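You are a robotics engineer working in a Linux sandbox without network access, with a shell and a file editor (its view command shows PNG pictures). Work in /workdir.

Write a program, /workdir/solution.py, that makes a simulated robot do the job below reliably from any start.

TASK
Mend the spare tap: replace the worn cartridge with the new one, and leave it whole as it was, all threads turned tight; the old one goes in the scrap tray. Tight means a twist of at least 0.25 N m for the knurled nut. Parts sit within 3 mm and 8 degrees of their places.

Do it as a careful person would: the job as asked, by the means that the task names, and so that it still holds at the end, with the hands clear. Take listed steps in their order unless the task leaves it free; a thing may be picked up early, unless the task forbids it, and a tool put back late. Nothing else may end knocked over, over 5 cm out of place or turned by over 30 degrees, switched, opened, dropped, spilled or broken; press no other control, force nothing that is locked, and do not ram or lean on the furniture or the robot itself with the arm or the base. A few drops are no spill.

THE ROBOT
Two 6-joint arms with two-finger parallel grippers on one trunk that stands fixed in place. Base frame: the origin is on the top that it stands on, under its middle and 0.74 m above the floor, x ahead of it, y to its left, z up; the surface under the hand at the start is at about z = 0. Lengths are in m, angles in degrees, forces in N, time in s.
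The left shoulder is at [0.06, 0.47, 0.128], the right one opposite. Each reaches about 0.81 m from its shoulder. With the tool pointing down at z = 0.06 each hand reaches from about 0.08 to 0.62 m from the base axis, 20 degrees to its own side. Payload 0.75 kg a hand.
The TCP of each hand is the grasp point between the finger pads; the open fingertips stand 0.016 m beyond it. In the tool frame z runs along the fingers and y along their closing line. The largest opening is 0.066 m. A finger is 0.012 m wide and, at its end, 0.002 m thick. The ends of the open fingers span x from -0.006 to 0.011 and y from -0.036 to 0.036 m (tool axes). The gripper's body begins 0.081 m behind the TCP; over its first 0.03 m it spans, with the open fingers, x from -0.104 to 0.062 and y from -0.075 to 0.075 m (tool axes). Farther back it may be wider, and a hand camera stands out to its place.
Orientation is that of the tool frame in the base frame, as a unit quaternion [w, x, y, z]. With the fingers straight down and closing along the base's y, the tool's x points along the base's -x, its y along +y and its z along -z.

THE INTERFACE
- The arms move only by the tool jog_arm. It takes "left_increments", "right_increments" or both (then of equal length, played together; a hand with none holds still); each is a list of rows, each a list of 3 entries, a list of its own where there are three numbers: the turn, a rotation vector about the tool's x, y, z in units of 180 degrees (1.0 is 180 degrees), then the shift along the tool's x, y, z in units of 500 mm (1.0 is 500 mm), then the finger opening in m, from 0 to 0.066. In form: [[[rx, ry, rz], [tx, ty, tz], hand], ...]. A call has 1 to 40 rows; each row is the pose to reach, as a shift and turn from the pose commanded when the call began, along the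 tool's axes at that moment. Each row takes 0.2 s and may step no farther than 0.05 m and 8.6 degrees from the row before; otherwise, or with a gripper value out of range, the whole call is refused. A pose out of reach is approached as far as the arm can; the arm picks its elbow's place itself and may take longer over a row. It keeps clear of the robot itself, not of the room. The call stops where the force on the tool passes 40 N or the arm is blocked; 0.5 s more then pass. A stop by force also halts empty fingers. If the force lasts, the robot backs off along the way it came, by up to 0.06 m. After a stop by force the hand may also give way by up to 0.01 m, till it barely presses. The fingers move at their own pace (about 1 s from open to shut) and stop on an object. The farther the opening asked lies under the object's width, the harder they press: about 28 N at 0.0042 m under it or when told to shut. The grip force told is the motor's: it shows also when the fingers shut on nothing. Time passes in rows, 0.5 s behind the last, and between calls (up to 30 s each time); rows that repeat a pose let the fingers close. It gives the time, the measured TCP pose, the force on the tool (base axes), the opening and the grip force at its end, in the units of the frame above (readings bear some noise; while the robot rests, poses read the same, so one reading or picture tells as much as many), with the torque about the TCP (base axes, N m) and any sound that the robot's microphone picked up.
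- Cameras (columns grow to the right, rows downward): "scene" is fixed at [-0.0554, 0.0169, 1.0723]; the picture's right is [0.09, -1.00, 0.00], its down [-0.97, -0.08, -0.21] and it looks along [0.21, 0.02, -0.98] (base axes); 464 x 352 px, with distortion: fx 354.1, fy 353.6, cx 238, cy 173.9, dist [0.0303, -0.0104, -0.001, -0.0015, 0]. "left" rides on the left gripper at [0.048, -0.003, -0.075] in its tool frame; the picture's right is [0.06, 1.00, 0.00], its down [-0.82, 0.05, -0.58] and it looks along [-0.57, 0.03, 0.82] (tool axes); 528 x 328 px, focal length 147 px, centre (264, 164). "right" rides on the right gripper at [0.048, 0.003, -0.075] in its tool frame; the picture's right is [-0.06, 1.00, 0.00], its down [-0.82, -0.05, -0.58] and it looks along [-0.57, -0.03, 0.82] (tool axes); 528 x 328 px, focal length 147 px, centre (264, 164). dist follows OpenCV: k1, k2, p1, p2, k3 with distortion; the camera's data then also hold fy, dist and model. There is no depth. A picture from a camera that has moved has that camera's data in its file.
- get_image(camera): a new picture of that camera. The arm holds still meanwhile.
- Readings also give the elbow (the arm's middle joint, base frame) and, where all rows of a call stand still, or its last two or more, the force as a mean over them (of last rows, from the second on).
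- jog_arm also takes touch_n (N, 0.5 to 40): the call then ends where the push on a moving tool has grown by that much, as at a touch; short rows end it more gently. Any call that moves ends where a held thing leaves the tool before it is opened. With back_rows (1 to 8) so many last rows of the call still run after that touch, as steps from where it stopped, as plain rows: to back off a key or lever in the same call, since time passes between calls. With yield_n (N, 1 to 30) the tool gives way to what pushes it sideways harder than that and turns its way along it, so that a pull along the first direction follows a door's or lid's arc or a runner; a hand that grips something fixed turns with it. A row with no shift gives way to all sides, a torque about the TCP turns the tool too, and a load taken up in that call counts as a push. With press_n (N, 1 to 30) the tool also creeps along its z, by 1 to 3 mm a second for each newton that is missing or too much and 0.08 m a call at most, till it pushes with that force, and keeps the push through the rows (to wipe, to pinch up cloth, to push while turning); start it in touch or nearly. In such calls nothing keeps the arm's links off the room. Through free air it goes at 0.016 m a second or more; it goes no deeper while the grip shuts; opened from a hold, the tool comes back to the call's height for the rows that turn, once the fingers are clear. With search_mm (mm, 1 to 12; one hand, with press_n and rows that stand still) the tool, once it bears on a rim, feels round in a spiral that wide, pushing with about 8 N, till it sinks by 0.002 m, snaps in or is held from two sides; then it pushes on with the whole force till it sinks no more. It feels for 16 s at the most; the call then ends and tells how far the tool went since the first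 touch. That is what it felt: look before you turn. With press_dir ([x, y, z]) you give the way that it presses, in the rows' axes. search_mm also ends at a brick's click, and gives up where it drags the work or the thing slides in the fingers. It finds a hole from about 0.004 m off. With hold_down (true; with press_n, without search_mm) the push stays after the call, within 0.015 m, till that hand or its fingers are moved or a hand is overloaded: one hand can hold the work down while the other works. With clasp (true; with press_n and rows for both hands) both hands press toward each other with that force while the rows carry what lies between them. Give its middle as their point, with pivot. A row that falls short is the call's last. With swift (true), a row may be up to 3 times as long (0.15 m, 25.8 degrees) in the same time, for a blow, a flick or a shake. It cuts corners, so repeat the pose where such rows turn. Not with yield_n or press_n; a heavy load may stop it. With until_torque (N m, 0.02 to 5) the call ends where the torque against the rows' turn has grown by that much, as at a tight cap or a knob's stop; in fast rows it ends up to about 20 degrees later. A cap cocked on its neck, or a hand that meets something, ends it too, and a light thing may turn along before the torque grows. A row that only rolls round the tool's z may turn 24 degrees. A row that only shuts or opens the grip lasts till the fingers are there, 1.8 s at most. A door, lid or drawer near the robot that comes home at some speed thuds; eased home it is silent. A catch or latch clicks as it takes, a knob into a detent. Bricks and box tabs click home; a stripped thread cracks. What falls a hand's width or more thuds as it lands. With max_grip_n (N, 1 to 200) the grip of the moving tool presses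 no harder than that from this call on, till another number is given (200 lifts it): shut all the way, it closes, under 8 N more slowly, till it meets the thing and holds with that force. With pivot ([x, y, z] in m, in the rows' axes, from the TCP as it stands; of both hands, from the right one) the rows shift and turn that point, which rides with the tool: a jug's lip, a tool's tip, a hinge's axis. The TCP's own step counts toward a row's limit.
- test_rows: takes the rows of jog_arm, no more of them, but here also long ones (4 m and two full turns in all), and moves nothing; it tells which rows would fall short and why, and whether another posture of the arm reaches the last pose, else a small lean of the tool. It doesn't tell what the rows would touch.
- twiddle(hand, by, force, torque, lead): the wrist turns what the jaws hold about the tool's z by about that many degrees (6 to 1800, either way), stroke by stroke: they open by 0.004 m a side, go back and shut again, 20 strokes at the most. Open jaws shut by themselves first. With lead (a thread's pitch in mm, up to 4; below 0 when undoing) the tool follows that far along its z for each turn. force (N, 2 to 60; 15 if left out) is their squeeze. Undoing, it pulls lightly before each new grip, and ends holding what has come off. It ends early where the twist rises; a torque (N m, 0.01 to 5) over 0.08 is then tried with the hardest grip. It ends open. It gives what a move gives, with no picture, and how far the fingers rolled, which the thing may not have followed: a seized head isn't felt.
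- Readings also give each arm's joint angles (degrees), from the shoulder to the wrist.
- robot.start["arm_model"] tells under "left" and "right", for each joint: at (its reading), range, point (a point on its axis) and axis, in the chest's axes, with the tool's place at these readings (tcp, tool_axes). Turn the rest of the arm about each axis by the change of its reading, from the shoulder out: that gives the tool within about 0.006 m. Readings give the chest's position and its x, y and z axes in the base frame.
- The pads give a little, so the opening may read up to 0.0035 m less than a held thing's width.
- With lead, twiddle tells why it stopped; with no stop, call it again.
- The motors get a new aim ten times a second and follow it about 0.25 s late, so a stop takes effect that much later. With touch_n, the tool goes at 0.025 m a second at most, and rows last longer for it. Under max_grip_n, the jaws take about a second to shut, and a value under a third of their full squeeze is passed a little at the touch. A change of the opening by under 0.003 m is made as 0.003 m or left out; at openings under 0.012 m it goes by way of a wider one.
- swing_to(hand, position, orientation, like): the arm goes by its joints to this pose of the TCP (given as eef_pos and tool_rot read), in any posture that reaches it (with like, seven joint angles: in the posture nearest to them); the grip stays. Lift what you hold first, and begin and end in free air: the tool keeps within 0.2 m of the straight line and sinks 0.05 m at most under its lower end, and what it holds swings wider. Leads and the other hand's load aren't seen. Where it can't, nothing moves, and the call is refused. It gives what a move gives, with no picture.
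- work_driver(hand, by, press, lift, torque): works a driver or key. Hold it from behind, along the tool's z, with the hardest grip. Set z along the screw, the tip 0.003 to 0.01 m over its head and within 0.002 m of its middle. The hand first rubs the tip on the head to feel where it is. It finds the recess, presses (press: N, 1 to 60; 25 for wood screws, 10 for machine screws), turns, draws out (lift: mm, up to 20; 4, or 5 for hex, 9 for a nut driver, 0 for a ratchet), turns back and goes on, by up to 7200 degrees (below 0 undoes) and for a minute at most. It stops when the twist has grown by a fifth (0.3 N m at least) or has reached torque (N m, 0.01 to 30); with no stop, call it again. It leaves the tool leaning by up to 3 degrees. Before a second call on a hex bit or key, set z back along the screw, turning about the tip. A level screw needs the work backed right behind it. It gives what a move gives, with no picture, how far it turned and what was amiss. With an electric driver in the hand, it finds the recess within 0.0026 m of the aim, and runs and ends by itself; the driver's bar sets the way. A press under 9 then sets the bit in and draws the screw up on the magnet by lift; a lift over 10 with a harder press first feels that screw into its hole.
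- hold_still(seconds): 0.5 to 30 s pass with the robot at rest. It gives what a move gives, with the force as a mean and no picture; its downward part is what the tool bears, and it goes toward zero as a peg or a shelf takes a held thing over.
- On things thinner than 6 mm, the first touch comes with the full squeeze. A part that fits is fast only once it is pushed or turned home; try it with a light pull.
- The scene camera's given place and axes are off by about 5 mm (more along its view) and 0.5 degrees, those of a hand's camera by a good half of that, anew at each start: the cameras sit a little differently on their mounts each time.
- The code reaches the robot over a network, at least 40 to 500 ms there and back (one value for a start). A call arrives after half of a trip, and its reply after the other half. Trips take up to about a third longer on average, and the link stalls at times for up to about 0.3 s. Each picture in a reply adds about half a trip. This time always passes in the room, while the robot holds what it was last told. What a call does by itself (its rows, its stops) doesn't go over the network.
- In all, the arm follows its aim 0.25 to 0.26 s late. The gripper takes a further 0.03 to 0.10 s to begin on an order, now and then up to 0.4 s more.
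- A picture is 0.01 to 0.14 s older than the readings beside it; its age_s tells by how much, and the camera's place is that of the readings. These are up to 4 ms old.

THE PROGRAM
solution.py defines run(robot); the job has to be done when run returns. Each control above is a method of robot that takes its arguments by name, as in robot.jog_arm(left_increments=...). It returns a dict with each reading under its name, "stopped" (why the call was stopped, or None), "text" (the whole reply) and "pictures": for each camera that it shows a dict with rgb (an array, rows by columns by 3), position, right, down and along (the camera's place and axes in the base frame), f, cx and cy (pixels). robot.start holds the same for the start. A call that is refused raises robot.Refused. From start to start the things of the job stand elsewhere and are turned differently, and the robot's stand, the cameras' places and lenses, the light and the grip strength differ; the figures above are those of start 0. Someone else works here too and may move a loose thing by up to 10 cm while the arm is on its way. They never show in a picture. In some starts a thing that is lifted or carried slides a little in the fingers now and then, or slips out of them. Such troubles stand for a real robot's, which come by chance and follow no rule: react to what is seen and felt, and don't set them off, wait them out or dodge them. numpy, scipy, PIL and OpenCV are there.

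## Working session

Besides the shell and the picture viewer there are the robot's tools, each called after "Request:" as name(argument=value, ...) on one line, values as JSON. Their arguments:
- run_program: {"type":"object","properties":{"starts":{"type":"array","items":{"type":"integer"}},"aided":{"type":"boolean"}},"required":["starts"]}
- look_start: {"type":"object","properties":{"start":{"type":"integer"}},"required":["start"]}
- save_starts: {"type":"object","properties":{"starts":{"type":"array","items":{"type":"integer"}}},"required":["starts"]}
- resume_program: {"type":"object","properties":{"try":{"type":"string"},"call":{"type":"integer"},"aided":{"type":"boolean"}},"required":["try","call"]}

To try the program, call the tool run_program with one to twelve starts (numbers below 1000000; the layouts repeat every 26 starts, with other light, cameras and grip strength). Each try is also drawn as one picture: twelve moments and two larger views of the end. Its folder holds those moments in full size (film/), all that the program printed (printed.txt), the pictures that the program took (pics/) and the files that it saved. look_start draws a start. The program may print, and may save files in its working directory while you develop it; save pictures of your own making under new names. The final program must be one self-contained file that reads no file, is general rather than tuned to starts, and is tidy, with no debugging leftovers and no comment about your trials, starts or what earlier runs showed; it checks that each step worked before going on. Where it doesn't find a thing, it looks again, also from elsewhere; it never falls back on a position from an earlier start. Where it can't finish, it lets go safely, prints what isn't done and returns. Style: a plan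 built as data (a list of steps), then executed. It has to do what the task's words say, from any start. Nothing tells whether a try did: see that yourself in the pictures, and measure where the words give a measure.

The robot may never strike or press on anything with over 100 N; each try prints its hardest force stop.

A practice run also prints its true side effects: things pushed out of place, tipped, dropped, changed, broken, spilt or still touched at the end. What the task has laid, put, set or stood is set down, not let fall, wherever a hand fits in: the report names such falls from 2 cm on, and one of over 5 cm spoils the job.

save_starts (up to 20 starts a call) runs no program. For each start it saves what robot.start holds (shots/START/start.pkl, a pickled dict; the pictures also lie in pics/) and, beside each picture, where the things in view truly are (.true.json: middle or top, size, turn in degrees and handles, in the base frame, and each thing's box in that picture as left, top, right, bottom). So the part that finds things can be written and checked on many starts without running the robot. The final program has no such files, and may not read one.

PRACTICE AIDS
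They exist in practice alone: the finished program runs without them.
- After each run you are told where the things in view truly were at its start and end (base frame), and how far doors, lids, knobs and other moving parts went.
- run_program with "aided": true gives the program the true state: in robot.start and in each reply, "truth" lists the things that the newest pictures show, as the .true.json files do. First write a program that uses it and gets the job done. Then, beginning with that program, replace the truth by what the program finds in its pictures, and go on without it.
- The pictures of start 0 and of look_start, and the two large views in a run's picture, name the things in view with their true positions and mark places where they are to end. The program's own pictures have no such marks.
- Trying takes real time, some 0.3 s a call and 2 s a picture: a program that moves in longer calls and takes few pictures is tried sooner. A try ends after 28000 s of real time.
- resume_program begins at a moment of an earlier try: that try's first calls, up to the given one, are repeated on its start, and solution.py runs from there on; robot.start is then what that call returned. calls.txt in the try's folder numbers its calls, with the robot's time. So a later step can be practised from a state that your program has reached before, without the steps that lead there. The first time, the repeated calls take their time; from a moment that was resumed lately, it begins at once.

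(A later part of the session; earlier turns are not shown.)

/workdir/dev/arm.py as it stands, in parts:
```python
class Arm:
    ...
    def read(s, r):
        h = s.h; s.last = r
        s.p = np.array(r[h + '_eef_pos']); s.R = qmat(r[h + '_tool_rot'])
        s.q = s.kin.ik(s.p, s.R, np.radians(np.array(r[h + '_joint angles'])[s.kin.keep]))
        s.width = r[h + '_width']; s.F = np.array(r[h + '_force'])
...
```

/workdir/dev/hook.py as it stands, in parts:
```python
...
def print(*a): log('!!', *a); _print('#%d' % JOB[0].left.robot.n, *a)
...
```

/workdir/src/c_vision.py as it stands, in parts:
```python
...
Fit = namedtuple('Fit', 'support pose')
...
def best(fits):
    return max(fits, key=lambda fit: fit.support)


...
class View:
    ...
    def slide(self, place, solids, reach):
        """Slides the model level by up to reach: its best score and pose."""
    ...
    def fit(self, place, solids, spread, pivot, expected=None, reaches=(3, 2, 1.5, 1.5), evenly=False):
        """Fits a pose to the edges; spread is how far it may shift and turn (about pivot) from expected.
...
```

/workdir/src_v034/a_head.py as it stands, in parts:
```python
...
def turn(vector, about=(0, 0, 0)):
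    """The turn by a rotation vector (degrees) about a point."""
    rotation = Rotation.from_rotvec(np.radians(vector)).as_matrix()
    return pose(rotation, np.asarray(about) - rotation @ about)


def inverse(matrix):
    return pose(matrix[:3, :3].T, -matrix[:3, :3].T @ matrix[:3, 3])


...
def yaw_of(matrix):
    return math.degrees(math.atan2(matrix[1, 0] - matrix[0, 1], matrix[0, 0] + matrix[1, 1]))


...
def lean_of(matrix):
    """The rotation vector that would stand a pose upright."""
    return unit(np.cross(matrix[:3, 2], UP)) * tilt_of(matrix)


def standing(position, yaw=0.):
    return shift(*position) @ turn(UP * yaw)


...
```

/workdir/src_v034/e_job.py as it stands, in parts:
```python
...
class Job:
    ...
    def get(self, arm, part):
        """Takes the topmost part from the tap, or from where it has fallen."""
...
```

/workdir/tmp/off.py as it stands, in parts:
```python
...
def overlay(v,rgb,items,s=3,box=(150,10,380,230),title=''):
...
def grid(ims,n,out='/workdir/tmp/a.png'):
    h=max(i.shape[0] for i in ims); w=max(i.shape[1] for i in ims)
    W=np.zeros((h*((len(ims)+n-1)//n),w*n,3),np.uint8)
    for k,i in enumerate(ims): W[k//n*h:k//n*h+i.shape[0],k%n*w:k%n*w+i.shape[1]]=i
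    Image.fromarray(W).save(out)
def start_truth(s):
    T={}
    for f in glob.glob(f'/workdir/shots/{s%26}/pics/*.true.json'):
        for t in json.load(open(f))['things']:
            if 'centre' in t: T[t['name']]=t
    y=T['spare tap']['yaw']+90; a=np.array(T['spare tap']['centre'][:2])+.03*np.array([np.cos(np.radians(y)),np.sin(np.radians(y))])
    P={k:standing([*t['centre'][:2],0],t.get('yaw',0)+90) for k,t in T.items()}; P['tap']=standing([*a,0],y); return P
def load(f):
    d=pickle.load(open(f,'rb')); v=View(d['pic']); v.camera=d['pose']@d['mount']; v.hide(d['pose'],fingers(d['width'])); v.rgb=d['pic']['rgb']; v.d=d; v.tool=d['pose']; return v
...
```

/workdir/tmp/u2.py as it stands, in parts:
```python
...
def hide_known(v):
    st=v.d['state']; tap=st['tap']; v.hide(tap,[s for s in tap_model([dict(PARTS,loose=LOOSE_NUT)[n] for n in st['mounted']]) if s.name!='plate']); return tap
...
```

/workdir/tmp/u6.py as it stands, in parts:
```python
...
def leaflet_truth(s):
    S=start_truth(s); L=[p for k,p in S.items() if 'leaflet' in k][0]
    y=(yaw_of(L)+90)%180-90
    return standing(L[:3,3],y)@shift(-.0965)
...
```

```bash
cd /workdir; export OMP_NUM_THREADS=1 OPENBLAS_NUM_THREADS=1
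cat > tmp/u7.py <<'E'
exec(open('/workdir/tmp/u6.py').read().split("if __name__")[0])
def fit_leaflet(view,tap):
    guesses=[standing(tap[:3,3]+[x,y,0],yaw) for x in (.1,.15,.2) for y in (-.1,-.05,0,.05,.1) for yaw in range(-18,19,3)]
    starts=sorted((view.slide(g,LEAFLET,.028) for g in guesses),key=lambda f:-f.support)
    return best(view.fit(p,LEAFLET,[.01,.01,.002,1,1,3],p[:3,3],reaches=(4,3,2,1.5)) for _,p in starts[:4])
ims=[];out=[]
for d in sorted(glob.glob('/workdir/runs/034_*')):
    for t in pickle.load(open(d+'/tags.pkl','rb')):
        if t[1]=='leaflet':
            v=load(d+'/v%03d.pkl'%t[0]); s=int(d.split('start')[1]); tap=hide_known(v); L=leaflet_truth(s); t0=time.time()
            f=fit_leaflet(v,tap); e=inverse(L)@f.pose
            print(s,t[0],'%.2f'%f.support,e[:3,3]*1000,'%.1f'%yaw_of(e),'rel tap',(L-tap)[:2,3]*1000,'%.1fs'%(time.time()-t0))
            ims.append(overlay(v,v.rgb,[(f.pose,LEAFLET)],1,(0,0,528,328),'%d %.2f'%(s,f.support)))
grid(ims[:12],3)
E
time python3 tmp/u7.py
```

```text
77 17 0.88 [ 4.10 -4.83  2.55] -1.4 rel tap [ 125.74   58.36] 1.9s
77 20 0.93 [ 5.45 -3.52  1.42] -1.7 rel tap [ 125.74   58.36] 1.8s
78 17 1.00 [-0.38 -3.01  1.80] -0.6 rel tap [ 105.93   65.49] 1.8s
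78 20 0.99 [ 0.75 -5.75 -0.05] -0.9 rel tap [ 105.93   65.49] 2.1s
79 17 0.99 [-4.12 -3.24  4.03] 1.9 rel tap [118.82  -2.42] 1.8s
79 20 0.99 [-4.25 -8.57  2.20] 1.9 rel tap [118.82  -2.42] 2.1s
80 19 0.75 [ 8.10  5.52 -5.10] 2.9 rel tap [ 161.32   10.18] 1.7s
80 22 0.66 [ 9.82  2.93 -5.06] 2.6 rel tap [ 161.32   10.18] 1.9s
81 17 0.76 [  0.15  35.54   2.42] -4.7 rel tap [121.09 -15.75] 1.7s
81 20 0.71 [  0.38  47.06   2.44] -4.4 rel tap [121.09 -15.75] 2.1s
82 17 0.67 [-14.19   7.14  -1.75] 1.8 rel tap [121.76 -43.01] 1.7s
82 20 0.68 [-14.10   7.27  -1.99] 1.8 rel tap [121.76 -43.01] 1.9s
83 19 0.70 [  7.89  18.68   5.20] -2.2 rel tap [95.86 -2.39] 1.8s
83 22 0.71 [  9.79  19.99   5.52] -2.2 rel tap [95.86 -2.39] 2.1s
84 19 0.61 [-13.43   5.40   3.05] 4.0 rel tap [ 169.41   36.45] 2.0s
84 22 0.62 [-13.41   5.46   3.06] 4.0 rel tap [ 169.41   36.45] 2.1s
85 17 0.73 [  4.83  12.62   2.24] 4.3 rel tap [ 116.33    4.86] 1.7s
85 20 0.71 [  5.86  11.13   2.22] 4.1 rel tap [ 116.33    4.86] 2.1s
86 22 0.72 [ 7.92  7.43 -2.11] -1.8 rel tap [ 130.80   13.58] 1.7s
86 25 0.68 [  8.19 -13.05  -1.71] -0.8 rel tap [ 130.80   13.58] 2.0s
87 17 0.71 [ 3.04  2.36 -2.90] -0.7 rel tap [ 123.55   34.64] 1.7s
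87 20 0.76 [  0.25 -14.28   0.43] 0.6 rel tap [ 123.55   34.64] 2.0s
88 17 0.78 [ 2.91 25.52 -2.65] -3.3 rel tap [ 117.18   19.83] 1.8s
88 20 0.75 [ 1.87 31.93 -2.59] -3.1 rel tap [ 117.18   19.83] 2.1s
real	0m46.980s
user	0m45.789s
sys	0m1.665s
```

View /workdir/tmp/a.png

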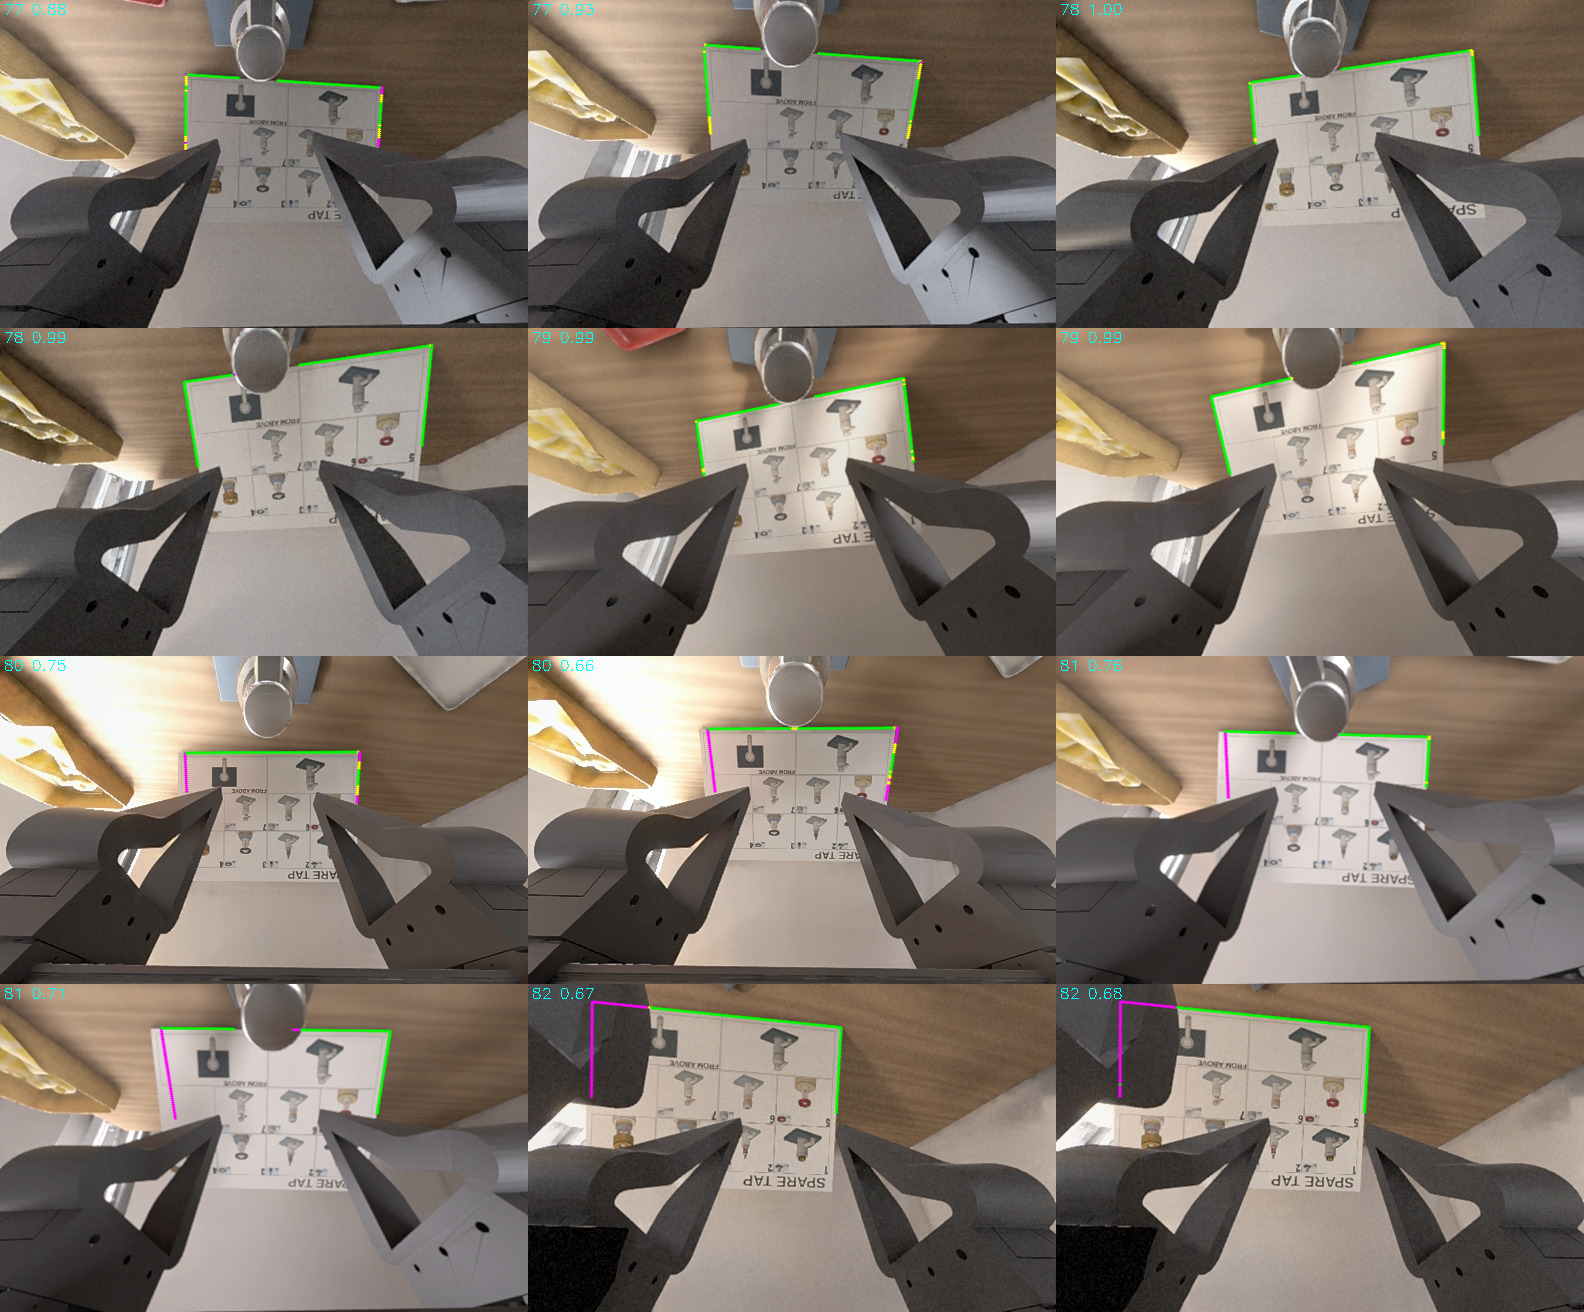

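```bash
cd /workdir; python3 - <<'E'
import json,glob
for s in range(26):
    T={}
    for f in glob.glob(f'shots/{s}/pics/*.true.json'):
        for t in json.load(open(f))['things']:
            if 'centre' in t: T[t['name']]=t
    if s==0: print({k:(v.get('size'),v['centre']) for k,v in T.items()})
    print(s,[ (t['size'],t['centre'][2]) for k,t in T.items() if 'leaflet' in k], [t['size'] for k,t in T.items() if 'tray' in k],[t['centre'] for k,t in T.items() if 'basket' in k], [k for k in T if k.split()[-1] not in 'leaflet tray basket tap cartridge handle cover napkin nut ring washer'.split()])
E
```

```text
{'spare tap': ([0.15, 0.179, 0.133], [0.225, -0.034, 0.067]), 'new cartridge': ([0.03, 0.032, 0.074], [0.124, 0.138, 0.041]), 'mixer handle': ([0.038, 0.099, 0.024], [0.224, -0.034, 0.177]), 'dome cover': ([0.053, 0.053, 0.047], [0.254, -0.043, 0.139]), 'scrap tray': ([0.11, 0.13, 0.025], [0.131, -0.227, 0.013]), 'leaflet': ([0.42, 0.193, 0.265], [0.457, 0.027, 0.133]), 'parts tray': ([0.2, 0.17, 0.012], [0.157, 0.206, 0.006])}
0 [([0.42, 0.193, 0.265], 0.133)] [[0.11, 0.13, 0.025], [0.2, 0.17, 0.012]] [] []
1 [([0.42, 0.193, 0.265], 0.133)] [[0.11, 0.13, 0.025], [0.2, 0.17, 0.012]] [[0.37, -0.605, 0.033]] []
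2 [([0.42, 0.193, 0.265], 0.133)] [[0.11, 0.13, 0.025], [0.2, 0.17, 0.012]] [] []
3 [([0.42, 0.193, 0.265], 0.133)] [[0.11, 0.13, 0.025], [0.2, 0.17, 0.012]] [] []
4 [([0.42, 0.193, 0.265], 0.133)] [[0.2, 0.17, 0.012], [0.11, 0.13, 0.025]] [] []
5 [([0.42, 0.193, 0.265], 0.133)] [[0.11, 0.13, 0.025], [0.2, 0.17, 0.012]] [] []
6 [([0.42, 0.193, 0.265], 0.133)] [[0.11, 0.13, 0.025], [0.2, 0.17, 0.012]] [] []
7 [([0.42, 0.193, 0.265], 0.133)] [[0.11, 0.13, 0.025], [0.2, 0.17, 0.012]] [] []
8 [([0.42, 0.193, 0.265], 0.133)] [[0.11, 0.13, 0.025], [0.2, 0.17, 0.012]] [] []
9 [([0.42, 0.193, 0.265], 0.133)] [[0.11, 0.13, 0.025], [0.2, 0.17, 0.012]] [] []
10 [([0.42, 0.193, 0.265], 0.133)] [[0.11, 0.13, 0.025], [0.2, 0.17, 0.012]] [] []
11 [([0.42, 0.193, 0.265], 0.133)] [[0.11, 0.13, 0.025], [0.2, 0.17, 0.012]] [[0.37, -0.555, 0.033]] []
12 [([0.42, 0.193, 0.265], 0.133)] [[0.11, 0.13, 0.025]] [[0.37, -0.655, 0.033]] []
13 [([0.42, 0.193, 0.265], 0.133)] [[0.11, 0.13, 0.025], [0.2, 0.17, 0.012]] [[0.37, -0.555, 0.033]] []
14 [([0.42, 0.193, 0.265], 0.133)] [[0.11, 0.13, 0.025], [0.2, 0.17, 0.012]] [[0.37, -0.555, 0.033]] []
15 [([0.42, 0.193, 0.265], 0.133)] [[0.11, 0.13, 0.025]] [] []
16 [([0.42, 0.193, 0.265], 0.133)] [[0.11, 0.13, 0.025], [0.2, 0.17, 0.012]] [] []
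17 [([0.42, 0.193, 0.265], 0.133)] [[0.11, 0.13, 0.025], [0.2, 0.17, 0.012]] [] []
18 [([0.42, 0.193, 0.265], 0.133)] [[0.11, 0.13, 0.025], [0.2, 0.17, 0.012]] [[0.37, -0.605, 0.033]] []
19 [([0.42, 0.193, 0.265], 0.133)] [[0.11, 0.13, 0.025]] [] []
20 [([0.42, 0.193, 0.265], 0.133)] [[0.11, 0.13, 0.025], [0.2, 0.17, 0.012]] [] []
21 [([0.42, 0.193, 0.265], 0.133)] [[0.11, 0.13, 0.025], [0.2, 0.17, 0.012]] [] []
22 [([0.42, 0.193, 0.265], 0.133)] [[0.11, 0.13, 0.025], [0.2, 0.17, 0.012]] [] []
23 [([0.42, 0.193, 0.265], 0.133)] [[0.2, 0.17, 0.012], [0.11, 0.13, 0.025]] [] []
24 [([0.42, 0.193, 0.265], 0.133)] [[0.11, 0.13, 0.025], [0.2, 0.17, 0.012]] [] []
25 [([0.42, 0.193, 0.265], 0.133)] [[0.11, 0.13, 0.025], [0.2, 0.17, 0.012]] [] []
```

```bash
cd /workdir; export OMP_NUM_THREADS=1 OPENBLAS_NUM_THREADS=1
cat > tmp/u8.py <<'E'
exec(open('/workdir/tmp/u6.py').read().split("if __name__")[0])
def fit_leaflet(view,tap):
    eye=view.camera[:3,3]
    guesses=[turn((roll,0,0),eye)@standing(tap[:3,3]+[x,y,0],yaw) for roll in(-3,0,3) for x in (.11,.16) for y in (-.08,-.025,.025,.08) for yaw in range(-18,19,3)]
    starts=sorted((view.slide(g,LEAFLET,.032) for g in guesses),key=lambda f:-f.support)
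    f=best(view.fit(p,LEAFLET,[.01,.01,.01,1.5,.5,3],p[:3,3],reaches=(6,4,3,2,1.5)) for _,p in starts[:6])
    return Fit(f.support,turn(lean_of(f.pose),eye)@f.pose)
ims=[];out=[]
for d in sorted(glob.glob('/workdir/runs/034_*')):
    for t in pickle.load(open(d+'/tags.pkl','rb'))[:1]:
        if t[1]=='leaflet':
            v=load(d+'/v%03d.pkl'%t[0]); s=int(d.split('start')[1]); tap=hide_known(v); L=leaflet_truth(s); t0=time.time()
            f=fit_leaflet(v,tap); e=inverse(L)@f.pose; T=start_truth(s)['tap']
            print(s,t[0],'%.2f'%f.support,e[:3,3]*1000,'%.1f'%yaw_of(e),'tap error',(tap-T)[:3,3]*1000,'%.1f'%(yaw_of(tap)-yaw_of(T)),'%.1fs'%(time.time()-t0))
E
time python3 tmp/u8.py
```

```text
77 17 0.81 [  3.84 -33.83   0.27] 0.6 tap error [ 2.36 -3.18 -0.34] -1.3 3.9s
78 17 0.77 [ -3.77 -29.14   0.33] 1.5 tap error [ 0.97 -2.95 -1.24] -0.6 3.7s
79 17 0.78 [-7.64 32.96  7.57] -0.1 tap error [-1.93 -0.23 -0.82] 2.2 3.6s
80 19 0.80 [ 7.87 33.45 -3.69] 0.5 tap error [ 2.24 -0.07 -5.18] 1.3 3.5s
81 17 0.83 [-9.18 33.66 14.10] -5.0 tap error [-1.95 10.67  2.38] -3.7 3.6s
82 17 0.70 [-11.13  13.32 -18.59] 2.0 tap error [ 4.60 -2.67 -1.32] 1.1 3.9s
83 19 0.74 [  3.75  46.85  11.61] -4.1 tap error [ 6.23  7.24  4.86] -2.7 3.7s
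84 19 0.62 [-13.29  -4.80  -0.23] 4.3 tap error [-2.36 -2.32  3.00] 2.6 3.9s
85 17 0.76 [ -5.80 -22.96  20.10] 7.3 tap error [ 1.46 -0.16  2.36] 5.5 3.8s
86 22 0.80 [ -1.53 -12.57   8.35] -0.8 tap error [ 3.98  0.13 -2.16] -2.0 3.6s
87 17 0.80 [ -4.26 -43.02   3.40] 2.8 tap error [ 1.54 -3.48 -3.11] -0.4 3.6s
88 17 0.81 [ 3.72 67.00 -0.72] -5.5 tap error [-2.24  8.53 -2.67] -3.5 3.6s
real	0m44.649s
user	0m45.494s
sys	0m0.876s
```

View /workdir/tmp/hands.png

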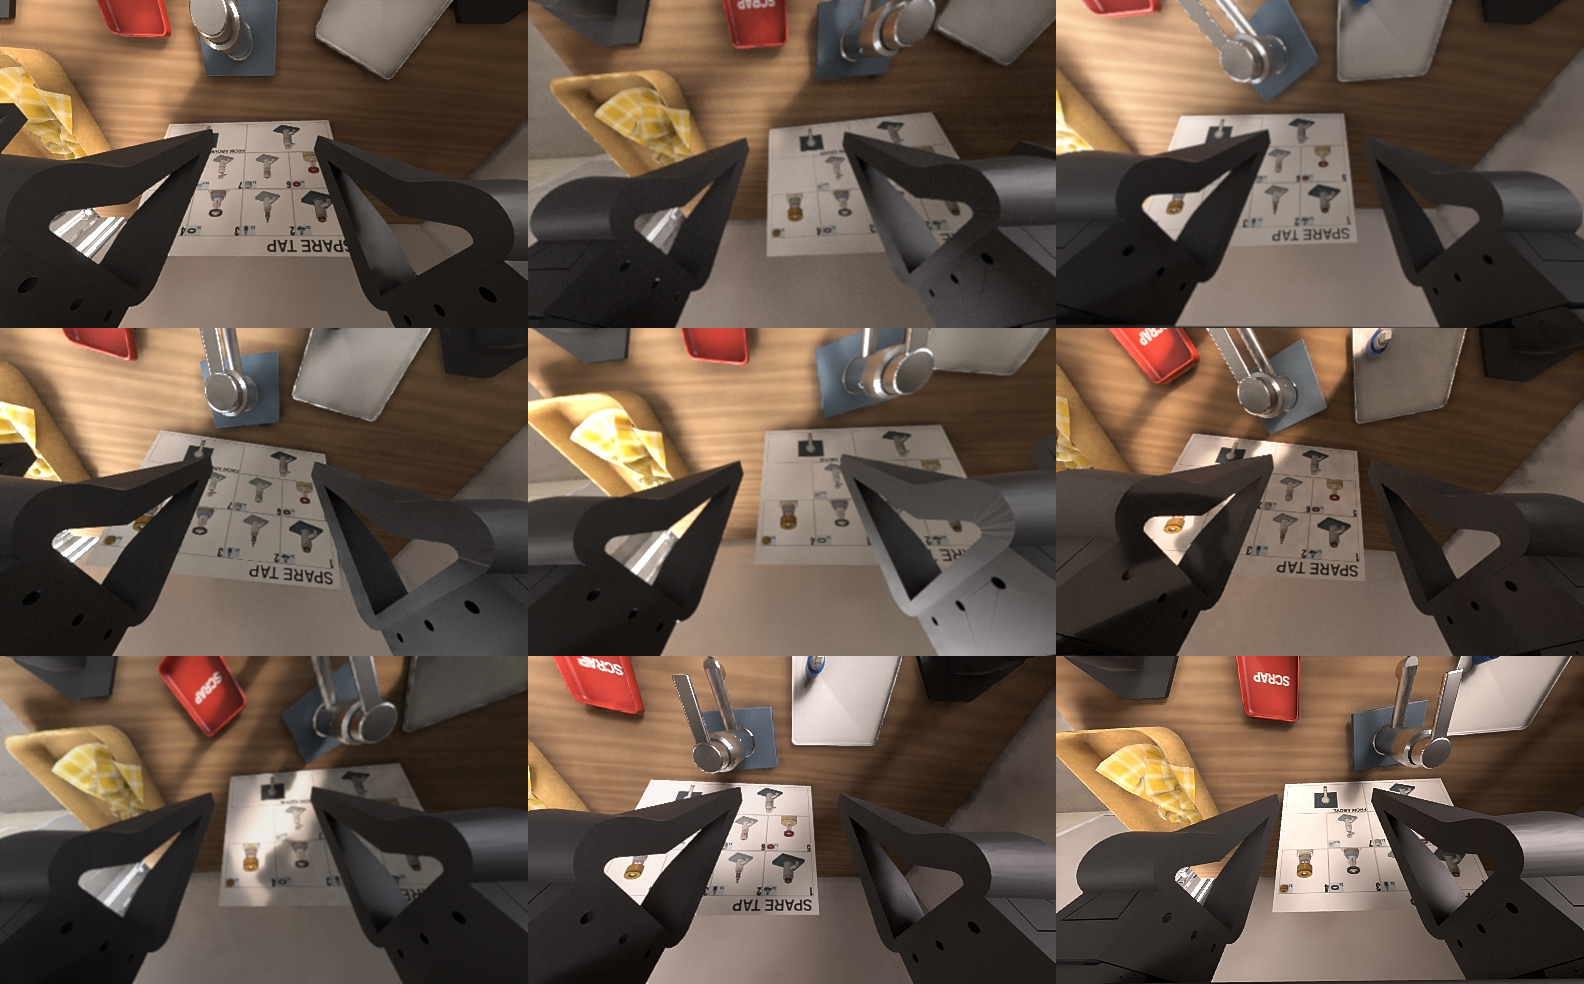

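```bash
cd /workdir; ls runs/033_start70/film runs/033_start70 | head -30; python3 - <<'E'
from PIL import Image
import glob
fs=sorted(glob.glob('runs/033_start70/film/*'))
ims=[Image.open(f) for f in fs]; print([i.size for i in ims])
pick=[ims[k] for k in (2,5,7,9)]
w,h=pick[0].size
W=Image.new('RGB',(2*w,2*h))
for k,i in enumerate(pick): W.paste(i,(k%2*w,k//2*h))
W.save('tmp/a.png')
E
```

```text
runs/033_start70:
calls.pkl
calls.txt
film
film.png
fits.pkl
log.txt
pics
printed.txt
s00.pkl
s01.pkl
s02.pkl
s03.pkl
s04.pkl
s05.pkl
s06.pkl
s07.pkl
s08.pkl
s09.pkl
s10.pkl
s11.pkl
s12.pkl
s13.pkl
s14.pkl
s15.pkl
s16.pkl
s17.pkl
s18.pkl
solution.py
v005.pkl
[(640, 400), (640, 400), (640, 400), (640, 400), (640, 400), (640, 400), (640, 400), (640, 400), (640, 400), (640, 400), (640, 400), (640, 400)]
```

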